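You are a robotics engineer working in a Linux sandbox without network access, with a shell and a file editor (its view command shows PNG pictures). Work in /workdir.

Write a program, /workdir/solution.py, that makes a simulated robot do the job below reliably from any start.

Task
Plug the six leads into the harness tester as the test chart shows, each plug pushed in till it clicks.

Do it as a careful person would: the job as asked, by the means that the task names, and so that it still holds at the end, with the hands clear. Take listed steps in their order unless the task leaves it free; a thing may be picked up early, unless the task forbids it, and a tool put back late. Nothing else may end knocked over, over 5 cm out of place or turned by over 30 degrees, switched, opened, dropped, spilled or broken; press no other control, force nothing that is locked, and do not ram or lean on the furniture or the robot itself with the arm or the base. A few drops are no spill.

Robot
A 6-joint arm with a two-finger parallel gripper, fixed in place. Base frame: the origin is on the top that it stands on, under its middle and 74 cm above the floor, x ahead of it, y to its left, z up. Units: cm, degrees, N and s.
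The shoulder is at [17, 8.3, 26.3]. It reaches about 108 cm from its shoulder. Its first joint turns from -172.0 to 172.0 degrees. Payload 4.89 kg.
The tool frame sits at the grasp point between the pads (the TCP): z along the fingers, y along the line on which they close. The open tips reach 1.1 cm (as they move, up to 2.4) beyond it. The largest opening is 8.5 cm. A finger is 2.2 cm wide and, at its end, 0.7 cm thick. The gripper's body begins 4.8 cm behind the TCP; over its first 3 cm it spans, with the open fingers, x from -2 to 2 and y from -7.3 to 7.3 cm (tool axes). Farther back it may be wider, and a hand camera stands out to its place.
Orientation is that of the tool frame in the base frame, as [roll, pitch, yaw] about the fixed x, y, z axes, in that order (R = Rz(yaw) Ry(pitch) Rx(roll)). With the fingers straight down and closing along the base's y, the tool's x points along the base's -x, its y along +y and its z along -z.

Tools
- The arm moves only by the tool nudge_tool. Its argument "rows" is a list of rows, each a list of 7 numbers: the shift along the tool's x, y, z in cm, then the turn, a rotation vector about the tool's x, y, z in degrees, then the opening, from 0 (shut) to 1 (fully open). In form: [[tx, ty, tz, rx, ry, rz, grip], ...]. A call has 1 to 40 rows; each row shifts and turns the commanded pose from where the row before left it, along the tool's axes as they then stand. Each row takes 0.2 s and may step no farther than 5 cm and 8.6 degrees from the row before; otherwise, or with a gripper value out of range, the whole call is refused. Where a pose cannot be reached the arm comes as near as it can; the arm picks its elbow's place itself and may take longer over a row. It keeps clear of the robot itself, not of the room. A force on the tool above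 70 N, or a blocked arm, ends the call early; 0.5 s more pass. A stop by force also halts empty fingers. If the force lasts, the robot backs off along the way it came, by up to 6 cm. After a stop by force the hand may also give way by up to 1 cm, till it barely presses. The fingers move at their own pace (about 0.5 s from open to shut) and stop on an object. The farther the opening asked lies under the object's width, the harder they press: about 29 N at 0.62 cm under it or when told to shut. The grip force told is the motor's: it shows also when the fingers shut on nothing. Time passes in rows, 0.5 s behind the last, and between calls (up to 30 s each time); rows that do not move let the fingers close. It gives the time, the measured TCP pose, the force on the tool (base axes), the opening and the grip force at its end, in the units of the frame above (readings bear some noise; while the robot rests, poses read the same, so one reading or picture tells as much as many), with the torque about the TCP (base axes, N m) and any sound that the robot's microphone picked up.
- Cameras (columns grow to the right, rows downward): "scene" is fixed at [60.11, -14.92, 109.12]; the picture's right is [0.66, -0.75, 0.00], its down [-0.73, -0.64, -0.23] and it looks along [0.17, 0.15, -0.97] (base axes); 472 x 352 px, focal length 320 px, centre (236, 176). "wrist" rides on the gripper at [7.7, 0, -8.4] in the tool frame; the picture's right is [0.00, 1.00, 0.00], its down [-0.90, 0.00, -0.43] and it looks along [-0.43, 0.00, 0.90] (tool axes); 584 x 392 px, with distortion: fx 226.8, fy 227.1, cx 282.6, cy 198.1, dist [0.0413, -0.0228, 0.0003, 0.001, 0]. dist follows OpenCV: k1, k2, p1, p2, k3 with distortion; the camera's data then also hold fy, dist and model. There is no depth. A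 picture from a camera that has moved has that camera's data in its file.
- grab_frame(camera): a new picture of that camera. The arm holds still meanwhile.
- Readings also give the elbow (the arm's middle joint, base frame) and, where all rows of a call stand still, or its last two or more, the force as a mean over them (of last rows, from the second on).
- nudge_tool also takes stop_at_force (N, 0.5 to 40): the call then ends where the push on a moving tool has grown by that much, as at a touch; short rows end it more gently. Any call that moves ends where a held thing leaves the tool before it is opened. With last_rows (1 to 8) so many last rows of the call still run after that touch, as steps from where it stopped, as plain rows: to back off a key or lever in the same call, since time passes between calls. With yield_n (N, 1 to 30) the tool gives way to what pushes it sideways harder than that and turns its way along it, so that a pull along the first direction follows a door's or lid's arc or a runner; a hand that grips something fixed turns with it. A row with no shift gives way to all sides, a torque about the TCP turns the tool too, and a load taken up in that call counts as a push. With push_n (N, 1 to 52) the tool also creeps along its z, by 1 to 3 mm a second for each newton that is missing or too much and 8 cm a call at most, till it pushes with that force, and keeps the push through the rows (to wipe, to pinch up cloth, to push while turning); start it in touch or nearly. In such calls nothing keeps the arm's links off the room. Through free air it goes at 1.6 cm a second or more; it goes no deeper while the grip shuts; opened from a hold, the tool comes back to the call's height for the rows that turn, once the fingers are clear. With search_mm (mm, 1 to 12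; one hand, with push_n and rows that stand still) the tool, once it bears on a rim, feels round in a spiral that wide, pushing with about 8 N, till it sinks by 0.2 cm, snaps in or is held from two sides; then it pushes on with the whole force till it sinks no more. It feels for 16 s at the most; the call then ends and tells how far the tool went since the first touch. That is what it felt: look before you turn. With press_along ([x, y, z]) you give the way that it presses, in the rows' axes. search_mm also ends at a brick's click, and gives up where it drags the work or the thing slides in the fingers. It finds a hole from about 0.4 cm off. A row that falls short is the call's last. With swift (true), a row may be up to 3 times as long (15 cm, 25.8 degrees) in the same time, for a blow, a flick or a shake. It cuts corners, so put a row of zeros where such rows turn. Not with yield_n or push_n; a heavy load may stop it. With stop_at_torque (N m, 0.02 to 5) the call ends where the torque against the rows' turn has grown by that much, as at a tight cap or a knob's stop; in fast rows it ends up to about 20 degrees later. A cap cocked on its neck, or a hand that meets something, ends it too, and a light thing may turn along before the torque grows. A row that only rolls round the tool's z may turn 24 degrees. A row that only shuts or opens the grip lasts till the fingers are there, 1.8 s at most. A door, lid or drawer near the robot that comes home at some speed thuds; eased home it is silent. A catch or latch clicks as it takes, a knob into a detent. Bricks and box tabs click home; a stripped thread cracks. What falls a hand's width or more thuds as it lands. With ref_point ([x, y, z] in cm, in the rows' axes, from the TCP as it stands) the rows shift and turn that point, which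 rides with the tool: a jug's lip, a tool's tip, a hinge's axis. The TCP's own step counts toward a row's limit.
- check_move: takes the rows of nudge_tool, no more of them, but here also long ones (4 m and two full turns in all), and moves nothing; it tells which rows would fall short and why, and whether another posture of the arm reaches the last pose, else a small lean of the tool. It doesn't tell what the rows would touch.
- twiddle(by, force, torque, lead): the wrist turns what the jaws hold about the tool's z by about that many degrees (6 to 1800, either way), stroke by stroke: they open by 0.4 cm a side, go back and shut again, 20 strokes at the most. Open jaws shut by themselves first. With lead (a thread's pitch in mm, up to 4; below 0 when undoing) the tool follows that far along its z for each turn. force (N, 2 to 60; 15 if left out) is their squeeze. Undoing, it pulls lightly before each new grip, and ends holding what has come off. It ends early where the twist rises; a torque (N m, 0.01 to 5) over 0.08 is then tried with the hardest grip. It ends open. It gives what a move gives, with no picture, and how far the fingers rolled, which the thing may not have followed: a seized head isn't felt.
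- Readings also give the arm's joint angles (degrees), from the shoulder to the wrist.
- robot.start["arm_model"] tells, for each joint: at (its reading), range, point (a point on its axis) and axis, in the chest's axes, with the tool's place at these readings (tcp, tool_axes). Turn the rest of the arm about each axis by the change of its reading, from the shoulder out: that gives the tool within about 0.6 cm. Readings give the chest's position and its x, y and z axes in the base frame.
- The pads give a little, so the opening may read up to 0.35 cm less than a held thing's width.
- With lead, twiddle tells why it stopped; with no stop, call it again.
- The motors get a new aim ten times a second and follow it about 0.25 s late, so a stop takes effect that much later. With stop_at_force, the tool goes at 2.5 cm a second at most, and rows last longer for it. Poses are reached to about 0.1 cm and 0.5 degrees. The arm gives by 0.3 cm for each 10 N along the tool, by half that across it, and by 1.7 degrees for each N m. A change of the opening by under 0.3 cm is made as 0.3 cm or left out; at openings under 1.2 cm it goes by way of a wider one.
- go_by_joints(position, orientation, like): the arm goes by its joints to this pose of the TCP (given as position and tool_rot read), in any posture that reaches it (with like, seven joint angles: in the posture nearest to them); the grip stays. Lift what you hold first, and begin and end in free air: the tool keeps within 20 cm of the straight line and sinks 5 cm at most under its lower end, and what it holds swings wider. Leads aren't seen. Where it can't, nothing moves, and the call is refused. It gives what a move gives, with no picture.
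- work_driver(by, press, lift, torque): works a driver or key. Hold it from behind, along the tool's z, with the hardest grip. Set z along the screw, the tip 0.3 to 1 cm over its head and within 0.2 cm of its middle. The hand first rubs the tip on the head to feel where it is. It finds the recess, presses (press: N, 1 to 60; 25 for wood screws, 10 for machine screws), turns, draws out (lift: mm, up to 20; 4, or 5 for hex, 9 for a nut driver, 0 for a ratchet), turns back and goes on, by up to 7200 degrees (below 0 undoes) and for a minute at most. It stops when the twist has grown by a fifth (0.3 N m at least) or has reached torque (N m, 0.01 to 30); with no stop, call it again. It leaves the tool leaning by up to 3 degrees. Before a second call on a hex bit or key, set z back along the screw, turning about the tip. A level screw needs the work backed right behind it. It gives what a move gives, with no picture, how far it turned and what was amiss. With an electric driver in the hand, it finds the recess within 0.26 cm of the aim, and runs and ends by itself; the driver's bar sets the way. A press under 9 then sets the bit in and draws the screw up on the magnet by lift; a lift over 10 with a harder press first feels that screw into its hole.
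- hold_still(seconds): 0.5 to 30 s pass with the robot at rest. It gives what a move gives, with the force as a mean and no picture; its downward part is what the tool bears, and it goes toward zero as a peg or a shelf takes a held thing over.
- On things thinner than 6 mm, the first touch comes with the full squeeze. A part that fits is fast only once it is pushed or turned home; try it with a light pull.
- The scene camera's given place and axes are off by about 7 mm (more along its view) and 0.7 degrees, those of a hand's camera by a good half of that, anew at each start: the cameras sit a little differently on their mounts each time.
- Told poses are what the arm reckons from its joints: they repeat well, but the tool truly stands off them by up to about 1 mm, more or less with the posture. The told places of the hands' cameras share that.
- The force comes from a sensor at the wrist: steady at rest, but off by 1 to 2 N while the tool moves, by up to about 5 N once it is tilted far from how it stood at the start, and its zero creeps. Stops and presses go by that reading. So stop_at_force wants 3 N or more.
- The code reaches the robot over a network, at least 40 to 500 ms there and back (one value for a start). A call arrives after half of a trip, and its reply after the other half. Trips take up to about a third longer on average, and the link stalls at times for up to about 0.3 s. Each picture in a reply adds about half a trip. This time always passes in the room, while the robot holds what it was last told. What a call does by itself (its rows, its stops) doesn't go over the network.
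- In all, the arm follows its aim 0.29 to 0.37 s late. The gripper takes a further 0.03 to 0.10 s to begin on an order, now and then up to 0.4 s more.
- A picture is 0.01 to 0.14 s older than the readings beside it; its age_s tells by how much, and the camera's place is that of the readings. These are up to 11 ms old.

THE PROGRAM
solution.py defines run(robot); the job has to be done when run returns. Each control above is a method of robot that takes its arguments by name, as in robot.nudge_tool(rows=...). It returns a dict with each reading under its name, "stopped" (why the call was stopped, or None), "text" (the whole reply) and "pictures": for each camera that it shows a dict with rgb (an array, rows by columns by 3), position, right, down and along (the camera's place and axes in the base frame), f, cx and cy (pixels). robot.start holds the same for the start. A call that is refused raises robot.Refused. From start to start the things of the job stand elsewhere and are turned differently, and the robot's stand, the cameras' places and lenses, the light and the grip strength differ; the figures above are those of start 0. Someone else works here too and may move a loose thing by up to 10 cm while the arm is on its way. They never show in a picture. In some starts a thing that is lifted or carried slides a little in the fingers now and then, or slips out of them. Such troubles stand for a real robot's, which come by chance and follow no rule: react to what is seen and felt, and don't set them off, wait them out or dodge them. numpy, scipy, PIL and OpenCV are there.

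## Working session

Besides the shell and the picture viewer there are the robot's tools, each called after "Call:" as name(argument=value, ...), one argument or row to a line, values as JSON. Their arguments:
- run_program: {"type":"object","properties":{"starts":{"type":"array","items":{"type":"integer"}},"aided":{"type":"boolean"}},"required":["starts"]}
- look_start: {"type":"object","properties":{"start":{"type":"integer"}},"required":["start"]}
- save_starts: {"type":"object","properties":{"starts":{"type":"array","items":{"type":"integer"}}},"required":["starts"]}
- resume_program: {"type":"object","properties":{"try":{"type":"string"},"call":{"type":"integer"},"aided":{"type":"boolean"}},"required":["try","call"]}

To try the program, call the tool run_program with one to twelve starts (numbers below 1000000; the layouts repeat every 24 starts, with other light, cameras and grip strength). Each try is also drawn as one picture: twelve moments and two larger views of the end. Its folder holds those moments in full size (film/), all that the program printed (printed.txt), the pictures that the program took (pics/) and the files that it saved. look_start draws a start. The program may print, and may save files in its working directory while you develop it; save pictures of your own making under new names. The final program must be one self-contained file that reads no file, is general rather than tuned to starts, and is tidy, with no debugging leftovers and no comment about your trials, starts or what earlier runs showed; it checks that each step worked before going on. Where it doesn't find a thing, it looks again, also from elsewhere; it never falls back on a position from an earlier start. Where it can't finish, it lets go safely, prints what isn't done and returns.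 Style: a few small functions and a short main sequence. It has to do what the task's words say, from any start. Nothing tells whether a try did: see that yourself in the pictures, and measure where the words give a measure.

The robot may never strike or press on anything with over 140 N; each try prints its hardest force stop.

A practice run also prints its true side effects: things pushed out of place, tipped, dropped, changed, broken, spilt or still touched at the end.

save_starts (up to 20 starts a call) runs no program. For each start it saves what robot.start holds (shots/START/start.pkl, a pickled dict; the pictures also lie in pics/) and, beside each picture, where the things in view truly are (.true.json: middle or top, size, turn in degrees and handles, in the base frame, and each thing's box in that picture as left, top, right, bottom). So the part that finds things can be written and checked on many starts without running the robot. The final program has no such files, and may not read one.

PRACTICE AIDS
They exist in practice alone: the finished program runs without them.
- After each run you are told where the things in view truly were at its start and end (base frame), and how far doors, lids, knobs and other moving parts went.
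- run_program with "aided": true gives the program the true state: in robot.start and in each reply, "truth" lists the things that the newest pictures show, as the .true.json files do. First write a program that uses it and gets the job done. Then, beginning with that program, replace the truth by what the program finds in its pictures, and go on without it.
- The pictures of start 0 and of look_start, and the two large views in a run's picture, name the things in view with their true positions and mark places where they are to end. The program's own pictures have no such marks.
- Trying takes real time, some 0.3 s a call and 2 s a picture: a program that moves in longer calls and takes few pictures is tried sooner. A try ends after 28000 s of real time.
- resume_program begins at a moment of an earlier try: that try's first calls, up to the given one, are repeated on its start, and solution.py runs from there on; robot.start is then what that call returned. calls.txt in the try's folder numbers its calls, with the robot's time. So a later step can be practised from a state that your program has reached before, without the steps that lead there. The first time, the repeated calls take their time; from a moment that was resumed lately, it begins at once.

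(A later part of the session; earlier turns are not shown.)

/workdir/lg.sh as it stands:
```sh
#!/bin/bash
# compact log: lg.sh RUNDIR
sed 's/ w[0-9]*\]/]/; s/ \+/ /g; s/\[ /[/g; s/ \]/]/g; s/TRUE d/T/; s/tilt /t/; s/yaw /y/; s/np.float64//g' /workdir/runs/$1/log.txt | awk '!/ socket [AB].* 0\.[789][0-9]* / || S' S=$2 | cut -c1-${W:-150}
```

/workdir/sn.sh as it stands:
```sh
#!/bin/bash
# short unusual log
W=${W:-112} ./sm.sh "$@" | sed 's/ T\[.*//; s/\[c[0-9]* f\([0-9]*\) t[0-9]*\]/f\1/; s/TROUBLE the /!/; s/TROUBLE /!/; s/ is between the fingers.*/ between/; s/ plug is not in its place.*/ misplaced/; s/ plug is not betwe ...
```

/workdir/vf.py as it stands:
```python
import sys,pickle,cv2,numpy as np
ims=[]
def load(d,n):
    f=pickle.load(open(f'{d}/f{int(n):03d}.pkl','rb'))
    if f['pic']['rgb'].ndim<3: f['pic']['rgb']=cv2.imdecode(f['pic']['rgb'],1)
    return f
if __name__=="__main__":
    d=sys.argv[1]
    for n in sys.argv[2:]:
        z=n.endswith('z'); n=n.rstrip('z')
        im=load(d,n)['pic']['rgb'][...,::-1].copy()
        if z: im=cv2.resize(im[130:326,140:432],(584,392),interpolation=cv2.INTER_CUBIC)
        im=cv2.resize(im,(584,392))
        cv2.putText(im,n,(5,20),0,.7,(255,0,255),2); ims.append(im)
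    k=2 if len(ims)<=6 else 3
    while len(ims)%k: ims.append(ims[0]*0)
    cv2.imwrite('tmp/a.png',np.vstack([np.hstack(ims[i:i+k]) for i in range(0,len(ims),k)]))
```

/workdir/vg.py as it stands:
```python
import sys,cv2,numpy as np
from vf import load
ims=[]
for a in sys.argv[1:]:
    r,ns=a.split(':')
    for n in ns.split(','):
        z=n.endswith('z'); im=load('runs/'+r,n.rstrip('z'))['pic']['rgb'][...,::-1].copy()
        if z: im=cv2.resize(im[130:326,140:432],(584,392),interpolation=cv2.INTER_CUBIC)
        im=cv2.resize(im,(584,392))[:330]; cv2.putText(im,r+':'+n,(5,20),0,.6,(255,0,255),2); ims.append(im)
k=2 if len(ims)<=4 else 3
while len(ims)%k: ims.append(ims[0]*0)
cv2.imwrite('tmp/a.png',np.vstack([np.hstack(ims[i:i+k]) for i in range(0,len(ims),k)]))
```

View /workdir/tmp/a.png

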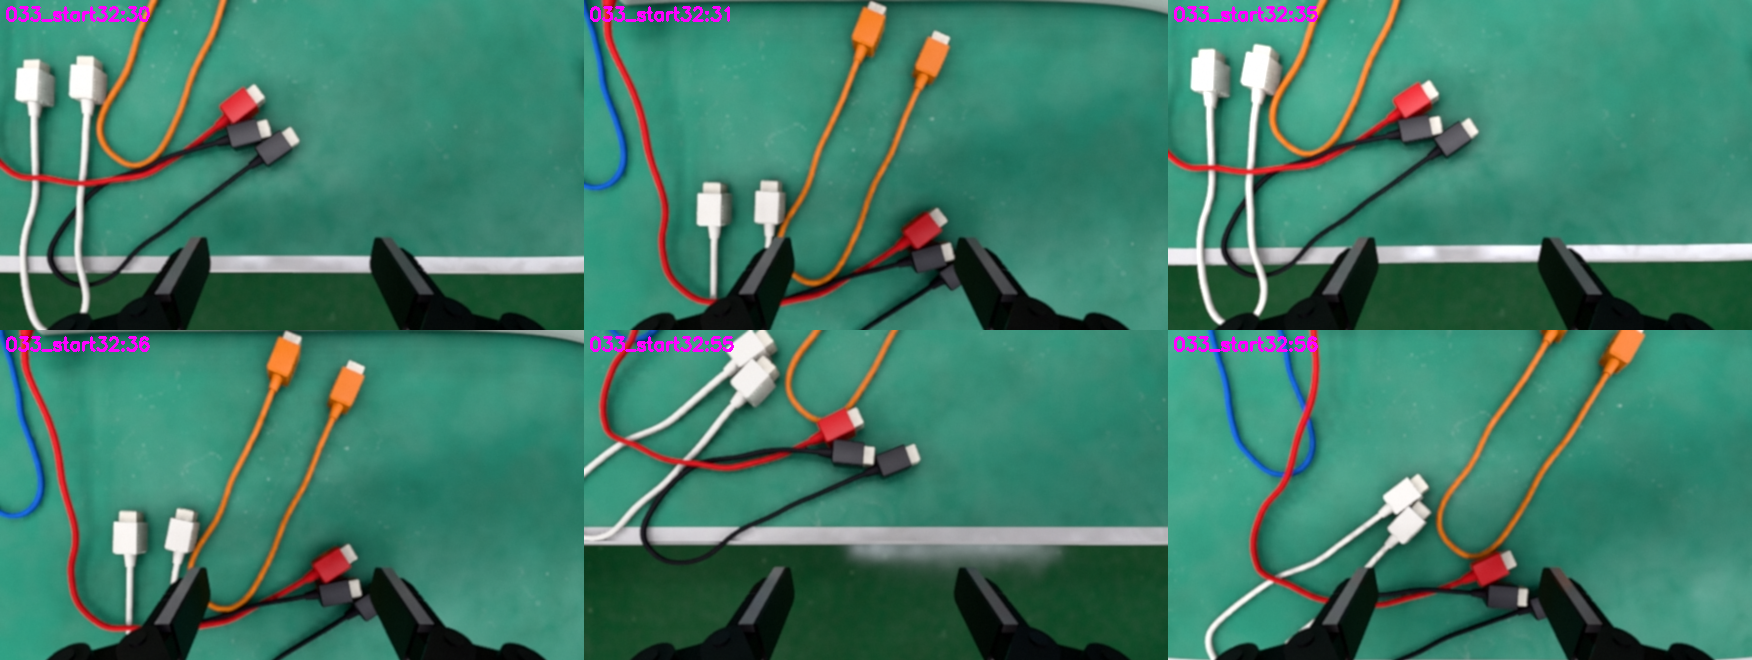

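```bash
cd /workdir && W=150 ./lg.sh 033_start32 1 | sed -n '76,400p' | grep -v ' socket \| out \[' | sed 's/ True \[-0. 0. 0.\]//' | cut -c1-140
```

```text
[c319 f94 t730] lay down [-29.9 -9.5 1.2] [68. 0. -9.] 0
[c321 f94 t741] TROUBLE the plug did not enter A2
[c334 f99 t761] plug blue A2 [-29.02 -9.87 1.23] [72.5 -0. -12.1] 0.92 0.02 T[-0.14 0.08 -0.13] y72 t76 z [-0.2, 2.4]
[c338 f99 t773] grasp [72.5 0. 9.9] 2.75 run-up 0 0.02 1.91 True
[c339 f100 t773] hold 1.91 slid 0.04 turned -0.4 0.81 72 T[-0.13 0.03 -0.12] y72 t76 z [-0.2, 2.4]
[c343 f101 t786] hold 1.88 slid 0.0 turned 0.5 0.81 0 T[-0. 0.03 -0.17] y1 t88 z [4.8, 6.5]
[c345 f101 t793] push A2 (0, 0, 0) [-0.01 -0.01 -0.05] 1.88 []
[c347 f101 t798] push A2 (0, 0, 0) [0.02 -0.05 -0.35] 1.88 []
[c349 f101 t803] push A2 (0, 0, 0) [-0.19 0.05 -0.06] 1.88 []
[c351 f101 t808] push A2 (0, 0, 0) [0.17 0. -0.08] 1.91 []
[c353 f101 t813] push A2 (0, 0, 0) [-0.09 0.49 0.29] 1.88 []
[c354 f101 t817] push A2 (0, 0, 6) [-0.11 0.88 0.32] 1.88 ['snap']
[c362 f104 t830] {'yellow': ([(29, -17, 10), (35, -16, 10)],), 'white': ([(-20, -18, -55), (-20, -20, -39)], 'red'), 'black': ([],)}
[c362 f104 t830] LEAD yellow
[c368 f107 t840] plug yellow A3 [29.34 -17.08 0.8] [11.4 0. 0.] 0.89 0.15 T[-0.1 -0.02 -0.] y11 t90 z [0.0, 1.6]
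[c372 f107 t850] grasp [11.4 0. 32.] 2.75 run-up 0 0.15 1.91 True
[c373 f108 t850] hold 1.91 slid 0.04 turned -0.2 0.83 11 T[-0.07 0.1 0.09] y11 t90 z [0.0, 1.6]
[c379 f109 t881] hold 1.88 slid -0.0 turned 0.1 0.83 -1 T[0.01 0.11 0.11] y-0 t90 z [5.2, 6.9]
[c381 f109 t889] push A3 (0, 0, 0) [-0.07 0.79 -0.14] 1.88 ['snap']
[c389 f112 t902] plug yellow B4 [7.99 -22.25 0.8] [-93. 0. 0.] 0.89 0.06 T[-0.04 0.02 -0.] y-93 t90 z [0.0, 1.6]
[c393 f112 t914] grasp [-93. 0. 22.] 2.75 run-up 0 0.06 1.91 True
[c394 f113 t914] hold 1.91 slid 0.04 turned -0.8 0.82 -93 T[-0.07 0.04 0.03] y-94 t90 z [0.0, 1.6]
[c398 f114 t928] hold 1.91 slid -0.19 turned -0.2 0.85 0 T[0.03 -0.13 0.07] y-0 t89 z [4.9, 6.6]
[c400 f114 t935] push B4 (0, 0, 0) [-0.07 0.77 -0.06] 1.91 ['snap']
[c408 f117 t948] {'white': ([(-20, -18, -55), (-20, -20, -39)], 'red'), 'black': ([],)}
[c408 f117 t948] LEAD white
[c420 f123 t970] plug white B5 [-19.74 -19.99 0.8] [-42.8 0. 0.] 0.68 0.65 T[-0.03 -0.06 -0.] y-46 t90 z [0.0, 1.6]
[c425 f123 t985] grasp [-42.8 0. 32.] 2.75 run-up 6 0.65 1.91 True
[c426 f124 t985] hold 1.91 slid -0.44 turned 1.6 0.77 -43 T[-0.38 -0.34 0.1] y-41 t91 z [0.0, 1.7]
[c429 f124 t990] regrip [-41. 0. 0.] 1.91
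[c430 f125 t990] hold 1.91 slid 0.0 turned -0.4 0.77 -41 T[-0.11 -0.05 -0.04] y-42 t91 z [0.0, 1.7]
[c435 f126 t1019] hold 1.91 slid -0.1 turned -0.2 0.8 0 T[0. -0.15 0.01] y-1 t91 z [5.3, 7.0]
[c437 f126 t1027] push B5 (0, 0, 0) [-0.07 0.82 -0.06] 1.88 ['snap']
[c445 f129 t1040] plug white A4 [-7.62 -12.6 0.8] [71.3 0. 0.] 0.87 0.68 T[-0.11 0.02 -0.] y71 t90 z [0.0, 1.6]
[c449 f129 t1052] grasp [57.3 0. 22.] 3.31 run-up 0 0.68 1.91 True
[c450 f130 t1052] TROUBLE another lead is between the fingers with the white plug
[c463 f135 t1074] plug white A4 [-7.5 -12.79 0.8] [72.3 0. 0.] 0.86 0.76 T[-0.03 0. -0.] y72 t90 z [0.0, 1.6]
[c467 f135 t1086] grasp [58.3 0. 10.] 3.31 run-up 0 0.76 1.97 True
[c468 f136 t1086] hold 1.97 slid 0.01 turned -0.6 0.83 59 T[-0.14 0.11 0.19] y59 t99 z [-0.2, 2.3]
[c473 f137 t1111] hold 1.97 slid -0.02 turned 0.4 0.72 0 T[0.01 0.16 0.19] y1 t99 z [4.6, 7.1]
[c475 f137 t1117] push A4 (0, 0, 0) [-0.1 -0.15 -0.12] 1.91 []
[c477 f137 t1122] push A4 (0, 0, 0) [-0.01 -0.1 -0.26] 1.91 []
[c479 f137 t1126] push A4 (0, 0, 0) [-0.14 -0.13 -0.04] 1.91 []
[c481 f137 t1131] push A4 (0, 0, 0) [0.17 -0.19 -0.12] 1.91 []
[c483 f137 t1136] push A4 (0, 0, 0) [-0.04 -0.16 0.25] 1.91 []
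[c485 f137 t1140] push A4 (0, 0, 0) [0.03 -0.1 -0.13] 1.91 [] True [-0. -4. 0.]
[c487 f137 t1145] push A4 (0, 0, 0) [0.01 -0.13 -0.05] 1.88 [] True [-0. 4. 0.]
[c489 f137 t1150] push A4 (0, 0, 0) [-0.08 0.1 -0.66] 1.88 []
[c491 f137 t1155] push A4 (0, 0, 0) [0.08 -0.19 0.58] 1.88 []
[c493 f137 t1160] push A4 (0, 0, 0) [0.05 -0.1 -0.13] 1.91 [] True [-0. -8. 0.]
[c495 f137 t1165] push A4 (0, 0, 0) [0.01 -0.1 -0.03] 1.91 [] True [-0. 8. 0.]
[c495 f137 t1165] failed the plug did not enter A4
[c496 f137 t1167] lay down [-6.1 -10.7 0.8] [58. 0. 0.] 0
[c499 f137 t1184] TROUBLE the plug did not enter A4
[c524 f148 t1226] plug white A4 [-6.49 -10.98 0.8] [58.5 0. 0.] 0.63 0.97 T[-0.04 0.02 0.1] y58 t87 z [0.0, 1.8]
[c528 f150 t1233] pull white 1.32 0.3 [4.6 -17.3 2.7] [50. 0. 25.] lift 0.7 to [10.6 -21.4 0.8] [58. 0. 0.]
[c532 f150 t1250] pinch 0.35
[c542 f153 t1276] plug white A4 [10.72 -21.75 0.8] [72.5 0. 0.] 0.85 0.04 T[-0.01 0.02 0.1] y72 t86 z [-0.1, 1.9]
[c546 f153 t1288] grasp [72.5 -0. 22.] 2.75 run-up 0 0.04 1.91 True
[c547 f154 t1288] hold 1.91 slid 0.06 turned -0.9 0.84 73 T[-0.11 -0.01 0.15] y73 t86 z [-0.1, 1.8]
[c551 f155 t1307] hold 1.88 slid -0.05 turned 1.3 0.81 0 T[-0.02 0.08 0.15] y1 t89 z [5.0, 6.7]
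[c553 f155 t1314] push A4 (0, 0, 0) [-0.1 0.75 -0.11] 1.88 ['snap']
[c561 f158 t1326] {'black': ([(-8, -25, -71)],)}
[c561 f158 t1326] LEAD black
[c585 f170 t1375] plug black B3 [-8.3 -25.16 0.89] [-65.6 15.7 3.8] 0.76 0.92 T[-3.63 1.2 -0.09] y-94 t90 z [0.0, 1.6]
[c589 f172 t1382] pull black 0.49 0.09 [-13.1 -27.4 2.5] [-66. 0. 5.] lift 4.0 to [-20.3 -16.9 0.8] [-24. 0. 0.]
[c593 f172 t1401] pinch 0.35
[c603 f175 t1427] plug black B3 [-11.83 -23.91 0.8] [-91.1 18.4 2.7] 0.77 None T[-0.16 -0.12 -0.] y-92 t90 z [0.0, 1.6]
[c607 f177 t1434] pull black 0.99 0.55 [-16.1 -24.1 2.5] [-58. 0. 5.] lift 4.0 to [-16.7 -18.8 0.8] [-71. 0. 0.]
[c611 f177 t1451] pinch 0.35
[c620 f180 t1473] plug black B3 [-17.23 -17.89 0.87] [-52.5 19.8 2.7] 0.74 None 
[c624 f182 t1481] pull black 1.16 0.38 [-30.9 -26.6 2.5] [-49. 0. 5.] lift 0.7 to [-21.2 -20.9 0.8] [-53. 0. 0.]
[c628 f182 t1494] pinch 0.32
[c637 f185 t1512] plug black B3 [-20.48 -22.17 0.8] [-70.6 0. 0.] 0.75 0.73 T[-0.07 -0.07 -0.] y-70 t90 z [0.0, 1.6]
[c642 f185 t1529] grasp [-70.6 0. 32.] 2.75 run-up 6 0.73 1.97 True
[c643 f186 t1529] hold 1.97 slid -0.76 turned -0.5 0.41 -70 T[-1.34 -0.49 0.08] y-72 t91 z [0.0, 1.7]
[c646 f186 t1534] regrip [-71. 0. 0.] 1.91
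[c647 f187 t1534] hold 1.91 slid -0.9 turned -1.3 0.76 -71 T[-1.02 -0.3 -0.03] y-71 t90 z [0.0, 1.7]
[c652 f188 t1559] hold 1.91 slid -0.17 turned 1.4 0.74 0 
[c654 f188 t1566] push B3 (0, 0, 0) [-0.1 0.34 -0.01] 1.91 []
[c655 f188 t1569] push B3 (0, 0, 6) [-0.13 0.39 0.02] 1.91 []
[c656 f188 t1572] push B3 (0, 0, -6) [-0.12 0.28 -0.03] 1.91 []
[c658 f188 t1577] push B3 (0, 0, 0) [0.08 -0.02 -0.38] 1.88 []
[c660 f188 t1582] push B3 (0, 0, 0) [-0.12 0.32 -0.01] 1.88 []
[c661 f188 t1585] push B3 (0, 0, 6) [-0.13 0.38 0.02] 1.88 []
[c662 f188 t1588] push B3 (0, 0, -6) [-0.1 0.28 -0.03] 1.88 []
[c664 f188 t1593] push B3 (0, 0, 0) [0.1 0.01 -0.04] 1.91 []
[c666 f188 t1598] push B3 (0, 0, 0) [-0.09 0.06 0.07] 1.88 []
[c668 f188 t1602] push B3 (0, 0, 0) [0.12 0.03 0.03] 1.91 [] True [-0. -4. 0.]
[c670 f188 t1607] push B3 (0, 0, 0) [-0.09 0.18 0.06] 1.88 [] True [-0. 4. 0.]
[c672 f188 t1612] push B3 (0, 0, 0) [0.06 0.04 -0.62] 1.91 []
[c674 f188 t1618] push B3 (0, 0, 0) [0.01 0.05 0.48] 1.88 []
[c676 f188 t1623] push B3 (0, 0, 0) [0.04 0.13 -0.03] 1.88 [] True [-0. -8. 0.]
[c678 f188 t1628] push B3 (0, 0, 0) [0. 0.16 -0.04] 1.88 [] True [-0. 8. 0.]
[c678 f188 t1628] failed the plug did not enter B3
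[c679 f188 t1630] lay down [-20.3 -22.2 0.8] [-71. 0. 0.] 0
[c683 f188 t1653] TROUBLE the plug did not enter B3
[c718 f204 t1714] plug black A6 [-22.17 -18.22 0.8] [12.3 0. 0.] 0.44 1.45 T[1.48 -3.88 1.1] y-50 t74 z [0.1, 3.7]
[c723 f204 t1727] grasp [12.3 0. 10.] 2.75 run-up 4 1.45 1.91 True
[c724 f205 t1727] TROUBLE another lead is between the fingers with the black plug
[c759 f221 t1786] plug black A6 [-20.8 -21.94 1.56] [-65.8 0. -19.3] 0.73 0.94 
[c764 f221 t1801] grasp [-65.8 0. -9.3] 2.75 run-up 4 0.94 2.35 True
[c767 f221 t1805] regrip [-66. 14. -19.] 1.8
[c768 f222 t1805] hold 1.8 slid 0.25 turned 0.2 0.48 -66 T[-0.24 0.26 -0.47] y-38 t74 z [-0.3, 3.3]
[c772 f223 t1824] hold 1.77 slid -0.12 turned -0.5 0.52 0 
[c774 f223 t1830] push A6 (0, 0, 0) [-0.1 0.08 -0.05] 1.71 []
[c776 f223 t1835] push A6 (0, 0, 0) [-0.02 0.13 -0.34] 1.71 []
[c778 f223 t1840] push A6 (0, 0, 0) [-0.15 0.18 -0.05] 1.68 []
[c780 f223 t1846] push A6 (0, 0, 0) [0.18 0.19 -0.04] 1.68 []
[c782 f223 t1851] push A6 (0, 0, 0) [-0.05 0.35 0.33] 1.65 []
[c783 f223 t1854] push A6 (0, 0, 6) [-0.05 0.26 0.27] 1.65 []
[c784 f223 t1857] push A6 (0, 0, -6) [-0.02 0.52 0.3] 1.65 []
[c793 f223 t1876] tamp A6 [] p[-3.57 -3.46 6.1] a
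[c824 f237 t1923] plug black B3 [-4.12 -5.43 1.79] [-31.1 18.5 -30.8] 0.76 0.15 
[c828 f237 t1935] grasp [-31.1 18.5 9.2] 2.75 run-up 0 0.15 1.59 True
[c829 f238 t1935] hold 1.59 slid 0.03 turned 2.2 0.72 -31 
[c832 f238 t1940] regrip [-29. 19. -31.] 1.59
[c833 f239 t1940] hold 1.59 slid -0.14 turned 2.4 0.71 -29 
[c834 f239 t1943] lay down [5.7 -19.4 0.8] [-73. 0. 0.] 30
[c855 f247 t1994] plug black A6 [-18.88 -17.17 1.13] [55.7 0. 2.] 0.73 0.08 T[21.17 -1.23 0.17] y-7 t73 z [-0.3, 2.9]
[c857 f247 t2000] CAPPED ['A6', 'B2', 'B3']
```

```bash
cd /workdir && ls runs/033_start32 | grep -v '^f[0-9]*.pkl' ; sed -n '84,92p' runs/033_start32/calls.txt | cut -c1-300; for s in 34 41 39 47 25; do ./sn.sh 033_start$s | wc -l; done; cat sm.sh
```

```text
calib.pkl
calls.txt
film
film.png
log.txt
pics
printed.txt
solution.py
84 178.1 s nudge_tool
85 179.3 s nudge_tool
86 182.6 s nudge_tool
87 185.8 s nudge_tool
88 190.0 s nudge_tool
89 193.2 s nudge_tool
90 194.9 s nudge_tool
91 195.2 s grab_frame
92 197.2 s nudge_tool
34
34
36
31
23
#!/bin/bash
# only the unusual lines of runs
for r in "$@"; do echo "== $r"; ./lg.sh $r 1 | python -c "
import sys,re
for l in sys.stdin:
    l=l.rstrip()
    if re.search(r'\] (hold|grasp|out|LEAD|\{)',l): continue
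    m=re.search(r' plug \w+ [AB]\d \[.*\] \[.*\] ([\d.]+) ([\d.]+|None) ',l+' ')
    if m and m[2]!='None' and float(m[2])<0.6 and float(m[1])>0.65: continue
    if ' push ' in l and \"['snap']\" in l: print('.'+l.split()[4],end=' '); continue
    m=re.search(r' socket [AB]\d (\S+)',l)
    if m and (m[1]=='None' or float(m[1])<0.18): continue
    if ' push ' in l: print(l.split()[0][1:] if '(0, 0, 0)' in l else '', re.search(r'\) \[\S+ (\S+)',l)[1],end=' '); continue
    print(l[:int('${W:-125}')])
"; done
```

```bash
cd /workdir && ./sn.sh 033_start34
```

```text
== 033_start34
.A1 .B2 .A6 .B3 .A3 .B4 f54 plug white B5 [-20.93 -11.96 0.8] [-14.9 0 0] 0.74 1.3
f56 pull white 0.23 0.06 [-22.5 -18.1 2.5] [-11 0 5] lift 0.7 to [-24 -13.7 0.8] [-5 0 0]
f61 plug white B5 [-23.8 -13.59 0.8] [-0.4 0 0] 0.69 0.79
f62 regrip [-0 0 0] 1.92
c211 0.31  0.4  0.22 c215 -0 c217 0.3  0.39  0.19 c221 0.31  0.38  0.2 c225 0.32  0.39  0.22 c229 0.14 c231 0.17 c233 0.01 c235 -0.01 c237 0.12 c239 0.09 f64 failed the plug did not enter B5
f64 !plug did not enter B5
.A5 .B1 f109 plug blue A2 [-23.27 -8.11 0.8] [60.6 0 0] 0.74 0.77
f109 !blue missed
.A2 f116 ['heard: pop, pop']
f133 plug red B2 [3.46 -9.3 1.29] [-76.8 0 -12.1] 0.71 1.27
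f135 pull red 3.99 0.9 [-11.7 -10.9 3.5] [-60 0 5] lift 0.7 to [-15.4 -16.3 0.8] [-87 0 0]
f135 pull stopped p[-18.71 -13.48 4.34] a[-59.6 0.1 4.8] F[1.9 0.4 1]
f154 plug red B2 [-1.42 -10.3 1.14] [-101 -16.8 -4.7] 0.52 1.89
f156 pull red 5.99 0.66 [-19 -15 2.5] [-62 0 5] lift 0.7 to [9.4 -7.3 0.8] [-81 0 0]
f168 plug red B2 [1.2 -11.66 1.3] [-117.4 -0 -18.4] 0.6 2.22
f170 pull red 7.49 0.99 [-13.2 -16.3 2.7] [108 0 25] lift 0.7 to [14.7 -7.4 0.8] [-82 0 0]
f174 plug red A1 [-17.32 -7.8 0.8] [-21.5 0 0] 0.67 1.74
f174 !red missed
f190 plug red B2 [2.06 -11.17 1.42] [-114.3 0 -15.7] 0.67 2.54
f192 !red missed
f208 plug red B2 [-0.29 -9.99 1.56] [-98.7 21.8 -11.8] 0.66 1.55
f208 !red missed
f224 plug red B2 [-0.17 -10.3 1.49] [-104.7 21.9 -15] 0.58 1.83
f224 !fingers ran into something
f240 plug red B2 [-0.2 -9.57 1.33] [-89.7 0 -16.6] 0.55 1.54
f241 caught p[4.42 -11.92 9.39] a[90.4 -0.3 -5.5] F[-0.7 2.3 -1.8]
f241 caught p[4.91 -12.25 10.06] a[113.2 -0.5 -9.8] F[0.5 2.4 -2.2]
c742 0.33  0.29  0.4 f242 tamp B2 [] p[7.7 -3.34 6.18] a
f263 plug red A1 [-17.13 -5.09 0.8] [-26.4 0 0] 0.73 1.53
f265 pull red 2.09 0.74 [-14.6 -10.9 5.6] [24 0 45] lift 0.7 to [-26.1 -11.8 0.8] [-7 0 0]
f269 plug red B2 [5.56 -10.79 1.3] [-60.7 17.3 -10.6] 0.89 0.84
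c828 0.36  0.29 .B2 f275 regrip [34 0 0] 1.88
.A1 f284 SEATED 12 []
```

```bash
cd /workdir && W=150 ./lg.sh 033_start34 1 | awk '/ f6[1-4] / || / f1(09|1[0-6]) /' | grep -v ' push B5\| socket ' | cut -c1-150; python vg.py 033_start34:60,62,64,108,113,114,115,116,117
```

```text
[c193 f61 t403] plug white B5 [-23.8 -13.59 0.8] [-0.4 0. 0.] 0.69 0.79 T[0.19 -0.12 0.] y-5 t90 z [0.0, 1.6]
[c198 f61 t417] grasp [-0.4 0. 40.] 2.75 run-up 6 0.79 1.92 True
[c199 f62 t417] hold 1.92 slid -0.98 turned 0.1 0.72 -1 T[-0.02 -1.4 0.01] y-1 t90 z [0.0, 1.6]
[c202 f62 t421] regrip [-0. 0. 0.] 1.92
[c203 f63 t421] hold 1.92 slid -0.84 turned -0.5 0.78 0 T[-0.08 -1.06 0.01] y-1 t90 z [0.0, 1.6]
[c203 f63 t421] out [(0.32, 0, 0), (0.08, 0, 2)]
[c209 f64 t451] hold 1.92 slid -0.17 turned 0.2 0.83 0 T[-0.01 -0.26 -0.1] y1 t90 z [4.6, 6.3]
[c239 f64 t538] failed the plug did not enter B5
[c240 f64 t540] TROUBLE the plug did not enter B5
[c396 f109 t917] plug blue A2 [-23.27 -8.11 0.8] [60.6 0. 0.] 0.74 0.77 T[0.07 0. 0.] y61 t90 z [0.0, 1.6]
[c400 f109 t926] grasp [46.6 -0. 22.] 3.31 run-up 0 0.77 0.43 True
[c400 f109 t926] TROUBLE the blue plug is not between the fingers
[c413 f114 t944] plug blue A2 [-24.36 -7.54 0.8] [65. 0. 0.] 0.74 0.25 T[0.06 -0.07 0.] y65 t90 z [0.0, 1.6]
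[c418 f114 t956] grasp [65. 0. 22.] 2.75 run-up -2.3 0.25 1.92 True
[c419 f115 t956] hold 1.92 slid -0.01 turned 0.3 0.6 65 T[0.01 -0.05 0.15] y64 t90 z [0.0, 1.7]
[c419 f115 t956] out [(0.54, 0, 0), (0.15, 0, -3.5)]
[c423 f116 t976] hold 1.92 slid -0.01 turned -0.1 0.63 0 T[-0.04 -0.08 0.11] y-0 t90 z [5.0, 6.7]
[c425 f116 t982] push A2 (0, 0, 0) [0.02 0.84 -0.17] 1.88 ['snap'] True [-0. 0. 0.]
[c428 f116 t986] ['heard: pop, pop']
```

View /workdir/tmp/a.png

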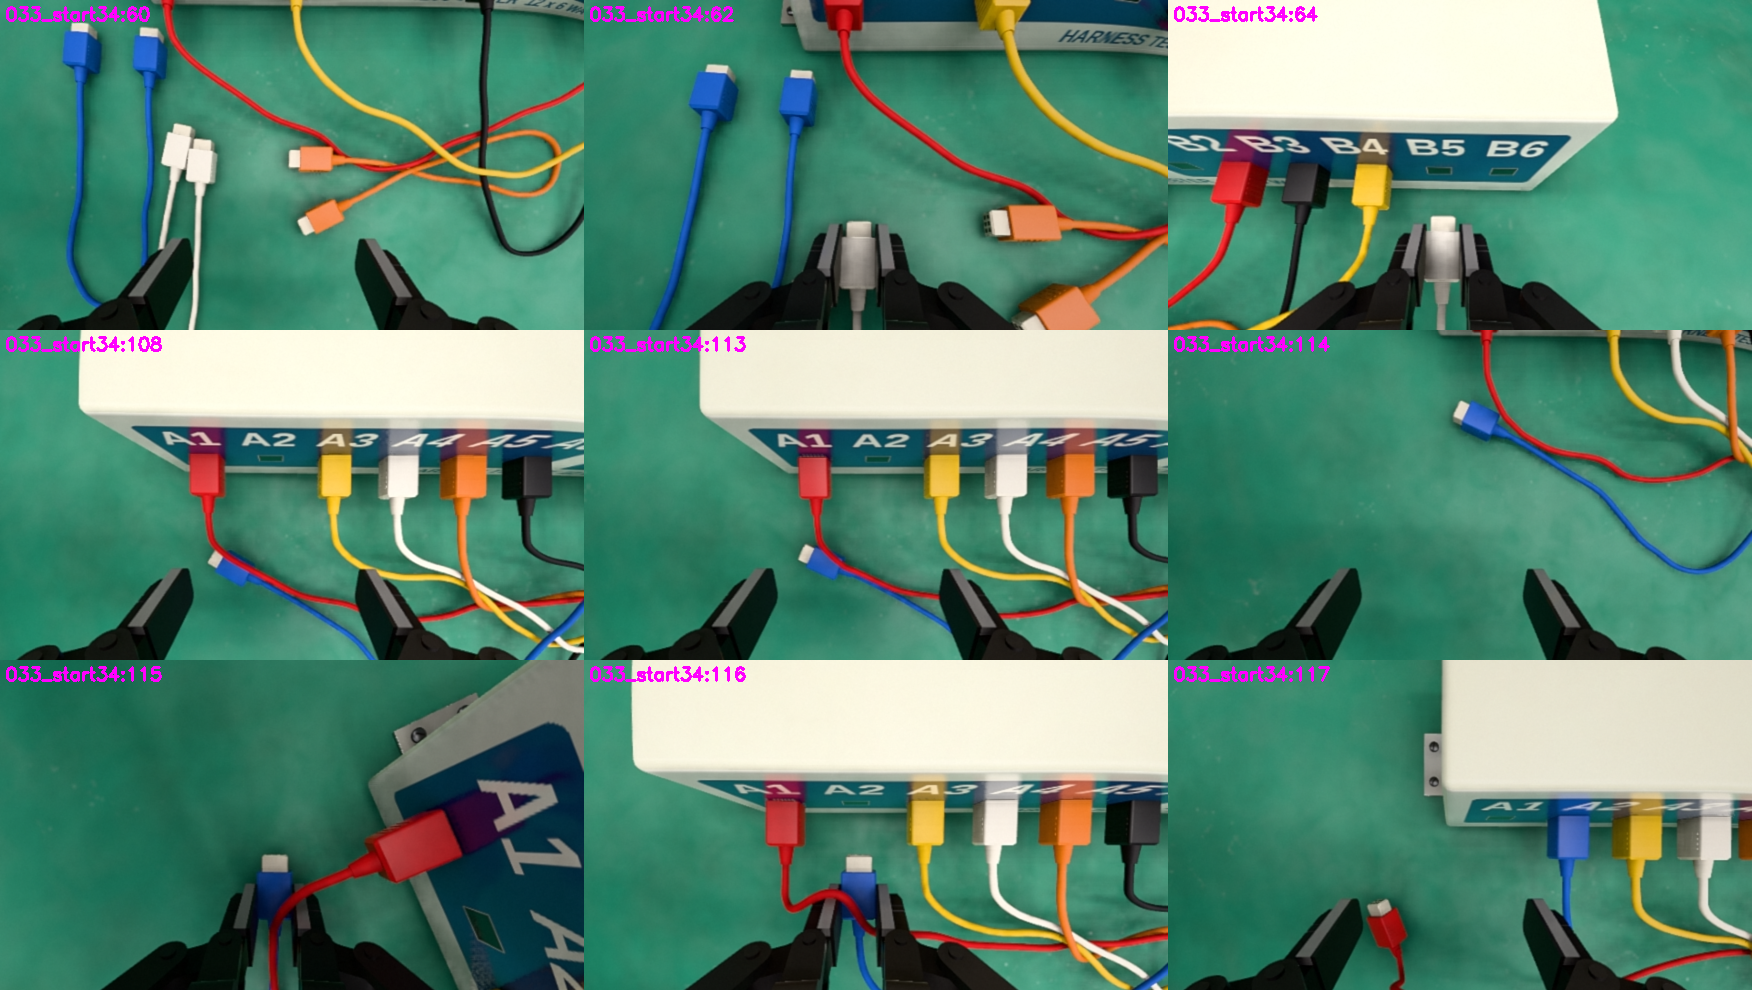

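```bash
cd /workdir && ./sn.sh 033_start41 033_start39 033_start47 033_start25
```

```text
== 033_start41
.A1 .B2 c92 -0.01 c94 0.01 c96 0.04 c98 -0.01 c100 -0.08 c102 -0.01 c104 -0.04 c106 -0.06 c108 0.11 f28 failed the plug did not enter B6
f28 lay down [-4.9 -3.3 0.8] [10 0 0] 0
f28 !plug did not enter B6
f35 plug orange B6 [-4.74 -3.36 1.12] [23.1 -0 -13.8] 0.86 0.76
c179 -0.07 c181 -0.09 c183 0.01 c185 -0.03 c187 -0.07 c189 -0.02 c191 -0.03 c193 -0.03 c195 -0.06 c197 -0.01 c199 0.01 f44 failed the plug did not enter A5
f44 lay down [-7.3 -5.6 1] [53 0 -5] 0
f44 !plug did not enter A5
f53 pull orange 0.74 0.33 [18.9 -9 2.7] [-41 0 25] lift 4.0 to [24.8 -9.7 0.8] [-49 0 0]
c253 0.14 c255 0.36 c259 1.23 f61 failed the plug gave way in the fingers at B6
f61 lay down [24.8 -10.2 1.1] [-51 0 -14] 0
f61 !plug gave way in the fingers at B6
c337 1.01 f80 tamp B6 ['snap'] p[24.29 -4.85 5.89] a
c370 0.05 c372 -0.01 .A5 .A3 f98 plug yellow B4 [17.21 -24.04 0.8] [-102.2 0 0] 0.88 0.74
.B4 f115 plug black A6 [8.86 -15.29 0.88] [117.9 -17.4 -0.2] 0.9 0.6
c466 -0.19 c468 -0.2 c470 -0.03 c472 -0.19 c474 -0.19 c476 -0.2 c478 -0.2 c480 -0.23 c482 -0.2 c484 -0.19 c486 -0.2 f117 failed the plug did not enter A6
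f117 lay down [8.8 -15.3 0.9] [118 -17 -0] 0
f117 !plug did not enter A6
f124 plug black B3 [3.49 -10.33 1.17] [89.4 -0 -13.6] 0.66 1.74
f126 pull black 2.64 0.58 [9.1 -16.3 2.5] [-84 0 5] lift 0.7 to [8.4 -20.4 0.8] [125 0 0]
f126 pinch 0.7
f126 !black cable was not pinched alone
f135 plug black B3 [3.49 -10.34 1.22] [89.4 -0 -13.5] 0.65 1.7
f137 pull black 2.23 0.67 [8.9 -16.1 2.5] [96 0 5] lift 0.7 to [6 -7.9 0.8] [79 0 0]
f137 pinch 0.86
f137 !black cable was not pinched alone
f146 plug black B3 [3.49 -10.33 1.17] [89.7 -0 -12.8] 0.66 1.73
f148 pull black 2.74 0.62 [9.8 -15.9 2.5] [96 0 5] lift 0.7 to [8.4 -20.4 0.8] [125 0 0]
f151 !there is no way to a pose
.A6 f163 plug black B3 [7.4 -7.12 1.13] [-26.2 0 -9.1] 0.67 1.41
f165 pull black 1.26 0.68 [1.7 -17.4 2.8] [144 0 5] lift 0.7 to [4.1 -19.4 0.8] [-36 0 0]
.B3 f176 plug white B5 [-13.1 -11.53 0.8] [9.2 0 0] 0.76 1.05
f178 pull white 0.45 0.07 [-12.1 -17.8 2.5] [9 0 5] lift 0.7 to [-14 -21.8 0.8] [19 0 0]
.B5 .A4 .B1 c753 -0.17 c755 -0.13 .A2 f209 SEATED 12 []
== 033_start39
.A1 .B2 c92 0.69 f28 tamp B6 ['snap'] p[24.27 -4.83 6.07] a
c125 -0.07 c127 -0.08 .A5 f50 plug black A6 [15.43 -7.89 0.8] [35.3 0 0] 0.62 1.17
f52 pull black 1.54 0.05 [18.5 -12.2 2.5] [35 0 5] lift 4.0 to [9.9 -8.7 0.8] [55 0 0]
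.A6 f60 plug black B3 [20.34 -2.31 0.8] [4 0 0] 0.85 1.97
f62 pull black 1.57 0.39 [14.1 -17.1 2.5] [-48 0 5] lift 0.7 to [16.2 -15.1 0.8] [24 0 0]
f62 pull stopped p[12.06 -22.98 3.22] a[-48 0.1 5.1] F[-1.8 1.1 0.9]
f65 plug black B3 [18.84 -4.78 0.8] [-3.2 0 0] 0.77 1.46
f67 pull black 1.1 0.28 [14.4 -17.9 2.5] [-43 0 5] lift 0.7 to [13.1 -17 0.8] [16 0 0]
f67 pull stopped p[9.56 -27.89 3.19] a[-43.4 0.1 5.2] F[-1.7 2.4 1.2]
f70 plug black B3 [13.88 -11.59 0.8] [5.4 0 0] 0.75 0.9
f70 !black missed
f75 plug black B3 [14.44 -14.84 0.8] [-19.5 0 0] 0.76 1.62
f76 !another lead between
f81 plug black B3 [14.56 -15.02 0.8] [-22.9 0 0] 0.76 1.76
f83 pull black 0.88 0.34 [6.7 -26.8 2.5] [-47 0 5] lift 0.7 to [4.7 -19 0.8] [5 0 0]
f83 pull stopped p[-2.53 -30.55 3.17] a[-46.6 0.1 5.4] F[-0.5 2.9 1.2]
f86 plug black B3 [5.44 -16.63 0.8] [-3.8 0 0] 0.74 0.85
f86 ['heard: pop']
f86 !black missed
f98 plug black B3 [5.08 -20.33 0.8] [-32.4 0 0] 0.72 1.41
f98 !black missed
f103 plug black B3 [3.29 -23.55 0.8] [-57.4 0 0] 0.76 1.07
f104 !black misplaced
f120 plug white B5 [-17.78 -7.65 0.8] [-13.4 0 0] 0.83 0.6
.B5 c437 0.3  0.23 c440 -0.09 .A4 .B1 .A2 .A3 f152 !yellow misplaced
.B4 f180 plug black B3 [3.73 -14.06 1.43] [-89 0 -22.6] 0.56 1.48
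f182 pull black 2.16 0.56 [-3.3 -17.2 4.9] [-36 0 5] lift 4.0 to [8.6 -9 0.8] [-69 0 0]
f194 plug black B3 [2.89 -7.32 1.25] [10.7 -0 -6.5] 0.43 3.61
f196 pull black 1.45 0.49 [6.1 -20.7 2.5] [178 0 5] lift 0.7 to [2.3 -17.6 0.8] [21 0 0]
f196 pull stopped p[5.57 -27.77 3.33] a[177.6 0.1 5.1] F[-1.3 1.6 0.9]
f199 plug black B3 [4.32 -11.07 1.82] [4 -0 -9.7] 0.79 1.98
f201 pull black 0.89 0.52 [4.9 -17.9 3.5] [12 0 5] lift 0.7 to [7.5 -20.9 0.8] [-6 0 0]
f204 plug black B3 [8.82 -27.5 0.94] [-77.5 19.8 4.2] 0.83 None
f206 pull black 0.47 0.08 [4.6 -28.5 2.5] [-74 0 5] lift 4.0 to [14.5 -18.6 0.8] [-49 0 0]
.B3 f218 SEATED 12 []
== 033_start47
c46 0.75 f15 tamp B6 ['snap'] p[24.43 -5.54 5.94] a
.A5 .A1 c125 0.45 .B2 .A6 .B3 f54 plug white B5 [-19.62 -8.33 0.8] [22.7 0 0] 0.76 0.64
c205 0.01 c207 0.1 .B5 .A4 .B1 .A2 f81 caught p[-16.77 -6.82 8.27] a[-9.8 0.4 40] F[-0.4 0.7 1.3]
f81 failed the yellow plug did not get to A3
f81 lay down [25.9 -6.2 0.8] [-4 0 0] 0
f81 !yellow plug did not get to A3
f97 plug yellow A3 [15.11 -9.51 0.8] [51.8 0 0] 0.57 1.43
f99 pull yellow 1.89 0.14 [19.3 -12.8 2.5] [52 0 5] lift 4.0 to [9.6 -8.4 0.8] [62 0 0]
f103 plug yellow A3 [9.79 -8.06 0.8] [56.4 0 0] 0.79 1.3
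.A3 f108 plug yellow B4 [19.18 -9.25 0.8] [-69.8 0 0] 0.74 1.12
f110 pull yellow 2.75 1.23 [14.1 -10.8 2.5] [-53 0 5] lift 0.7 to [16 -7.8 0.8] [-60 0 0]
f110 pinch 0.51
f110 pull stopped p[13.45 -10.69 3.22] a[-50 -0.1 5.1] F[0.7 1.7 2.1]
f114 plug yellow B4 [18.58 -8.85 1.12] [-60.9 -0 4.2] 0.66 1.32
f116 pull yellow 2.71 1.14 [12.9 -11.4 2.5] [-44 0 5] lift 4.0 to [9.6 -8.1 0.8] [-41 0 0]
f116 pinch 0.61
f116 !yellow cable was not pinched alone
f123 plug yellow B4 [17.64 -8.14 0.8] [-52.7 0 0] 0.59 1.88
f125 pull yellow 2.95 1.44 [14.1 -10.6 2.5] [-82 0 5] lift 4.0 to [8.6 -8.7 0.8] [-33 0 0]
f125 pull stopped p[12.9 -10.91 6.41] a[-78.5 0.1 5] F[1.2 1.3 -0.2]
f128 plug yellow B4 [18.37 -10.09 0.8] [-73 0 0] 0.78 0.89
f128 ['heard: pop']
f129 regrip [-73 0 0] 1.92
.B4 f144 plug orange B6 [26.51 -2.31 0.8] [-24.2 0 0] 0.78 0.63
f145 failed the orange plug did not get to B6
f145 lay down [28.8 -3.4 0.8] [-26 0 0] 0
f145 !orange plug did not get to B6
c530 0.73 f152 tamp B6 ['snap'] p[24.29 -4.6 6.15] a
f161 socket B5 0.2
f161 SEATED 12 []
== 033_start25
f13 plug red A1 [2.8 -9.65 0.8] [5.9 0 0] 0.86 0.68
.A1 .B2 f26 plug orange B6 [2.43 -2.67 0.8] [3.9 0 0] 0.86 1.46
f28 pull orange 2.35 0.35 [0.3 -7.5 2.7] [-56 0 25] lift 0.7 to [-1.2 -23 0.8] [24 0 0]
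f28 pull stopped p[-0.07 -12.68 3.45] a[-50.8 -0.3 25] F[-0.6 0.6 0.7]
f31 plug orange B6 [1.76 -4.86 0.8] [4.8 0 0] 0.85 2.37
f33 pull orange 2.03 0.64 [-4.5 -16.8 2.5] [-11 0 45] lift 0.7 to [-2.2 -17.7 0.8] [24 0 0]
f45 !orange missed
f61 plug orange B6 [-2.07 -11.77 0.8] [5.2 0 0] 0.6 0.73
f61 !fingers ran into something
f77 plug orange A5 [-6.39 -13.36 0.8] [-4.3 0 0] 0.63 0.69
f77 !fingers ran into something
f77 ['heard: pop']
f91 plug orange A5 [-6.61 -13.52 0.8] [-4.9 0 0] 0.86 0.62
.A5 f97 regrip [-18 0 0] 1.91
f98 failed the orange plug did not get to B6
f98 lay down [0.4 -15.4 0.8] [-20 0 0] 0
f98 !orange plug did not get to B6
c300 0.69 f105 tamp B6 ['snap'] p[24.32 -4.82 6.36] a
f105 stopped: stopped in row 2: the held thing left the tool; the commanded pose is now the measured
f107 socket B6 0.26
c352 0.06 c354 0.06 c356 0.15 c358 0.21 c360 0.43  0.31  0.83 f117 tamp A6 [] p[-3.36 -3.52 6.1] a
.A6 .B3 .B2 .A3 .B4 .B5 .A4 .B1 .A2 f184 SEATED 12 []
```

```bash
cd /workdir && W=150 ./lg.sh 033_start41 1 | awk '/ f(2[6-8]|4[2-4]|59|6[01]|11[5-7]) /' | grep -v ' push \| socket \| out ' | cut -c1-150; python vg.py 033_start41:25,27z,28z,42,43z,44z,59,61z,117z
```

```text
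[c78 f26 t139] plug orange B6 [-4.87 -3.39 0.8] [9.8 0. 0.] 0.85 0.16 T[-0.09 -0.06 0.] y10 t90 z [0.0, 1.6]
[c82 f26 t147] grasp [9.8 0. 47.] 2.75 run-up 0 0.16 1.87 True
[c83 f27 t147] hold 1.87 slid 0.05 turned 0.5 0.84 10 T[-0.03 0.03 -0.01] y10 t90 z [0.0, 1.6]
[c90 f28 t191] hold 1.87 slid 0.03 turned -0.1 0.82 -4 T[-0.03 0.02 0.02] y-5 t90 z [4.9, 6.6]
[c108 f28 t239] failed the plug did not enter B6
[c109 f28 t241] lay down [-4.9 -3.3 0.8] [10. 0. 0.] 0
[c115 f28 t281] TROUBLE the plug did not enter B6
[c168 f42 t389] plug orange A5 [-7.2 -5.71 1.03] [52.2 -0. -5.2] 0.88 0.1 T[-0.06 0.05 -0.03] y52 t82 z [-0.1, 2.1]
[c172 f42 t398] grasp [52.2 0. 26.8] 2.75 run-up 0 0.1 1.91 True
[c173 f43 t398] hold 1.91 slid 0.02 turned 0.1 0.81 52 T[-0.12 0.11 -0.09] y52 t83 z [-0.1, 2.1]
[c177 f44 t412] hold 1.87 slid 0.12 turned 0.2 0.84 0 T[0.01 0.1 -0.15] y0 t88 z [4.9, 6.7]
[c199 f44 t462] failed the plug did not enter A5
[c200 f44 t464] lay down [-7.3 -5.6 1.] [53. 0. -5.] 0
[c202 f44 t474] TROUBLE the plug did not enter A5
[c242 f59 t540] plug orange B6 [24.79 -10.26 1.1] [-51.1 -0. -14.2] 0.84 0.16 T[-0.05 0.03 0.1] y-51 t73 z [-0.3, 2.6]
[c246 f59 t549] grasp [-51.1 0. 32.8] 2.75 run-up 0 0.16 1.87 True
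[c247 f60 t549] hold 1.87 slid 0.1 turned 0.3 0.84 -51 T[-0.04 0.06 0.05] y-51 t74 z [-0.3, 2.6]
[c251 f61 t563] hold 1.87 slid -0.03 turned -0.1 0.82 -5 T[-0.04 -0.07 -0.01] y-5 t88 z [5.1, 6.8]
[c259 f61 t586] failed the plug gave way in the fingers at B6
[c260 f61 t587] lay down [24.8 -10.2 1.1] [-51. 0. -14.] 0
[c262 f61 t596] TROUBLE the plug gave way in the fingers at B6
[c452 f115 t968] plug black A6 [8.86 -15.29 0.88] [117.9 -17.4 -0.2] 0.9 0.6 T[-0.11 -0.05 0.22] y117 t90 z [-0.1, 2.2]
[c457 f115 t984] grasp [117.9 -17.4 9.8] 2.75 run-up 6 0.6 1.99 True
[c458 f116 t984] hold 1.99 slid 0.01 turned -0.1 0.79 118 T[-0.12 -0.04 0.22] y117 t90 z [-0.1, 2.2]
[c464 f117 t1019] hold 1.95 slid 0.02 turned 0.4 0.7 0 
[c486 f117 t1067] failed the plug did not enter A6
[c487 f117 t1069] lay down [8.8 -15.3 0.9] [118. -17. -0.] 0
[c491 f117 t1095] TROUBLE the plug did not enter A6
```

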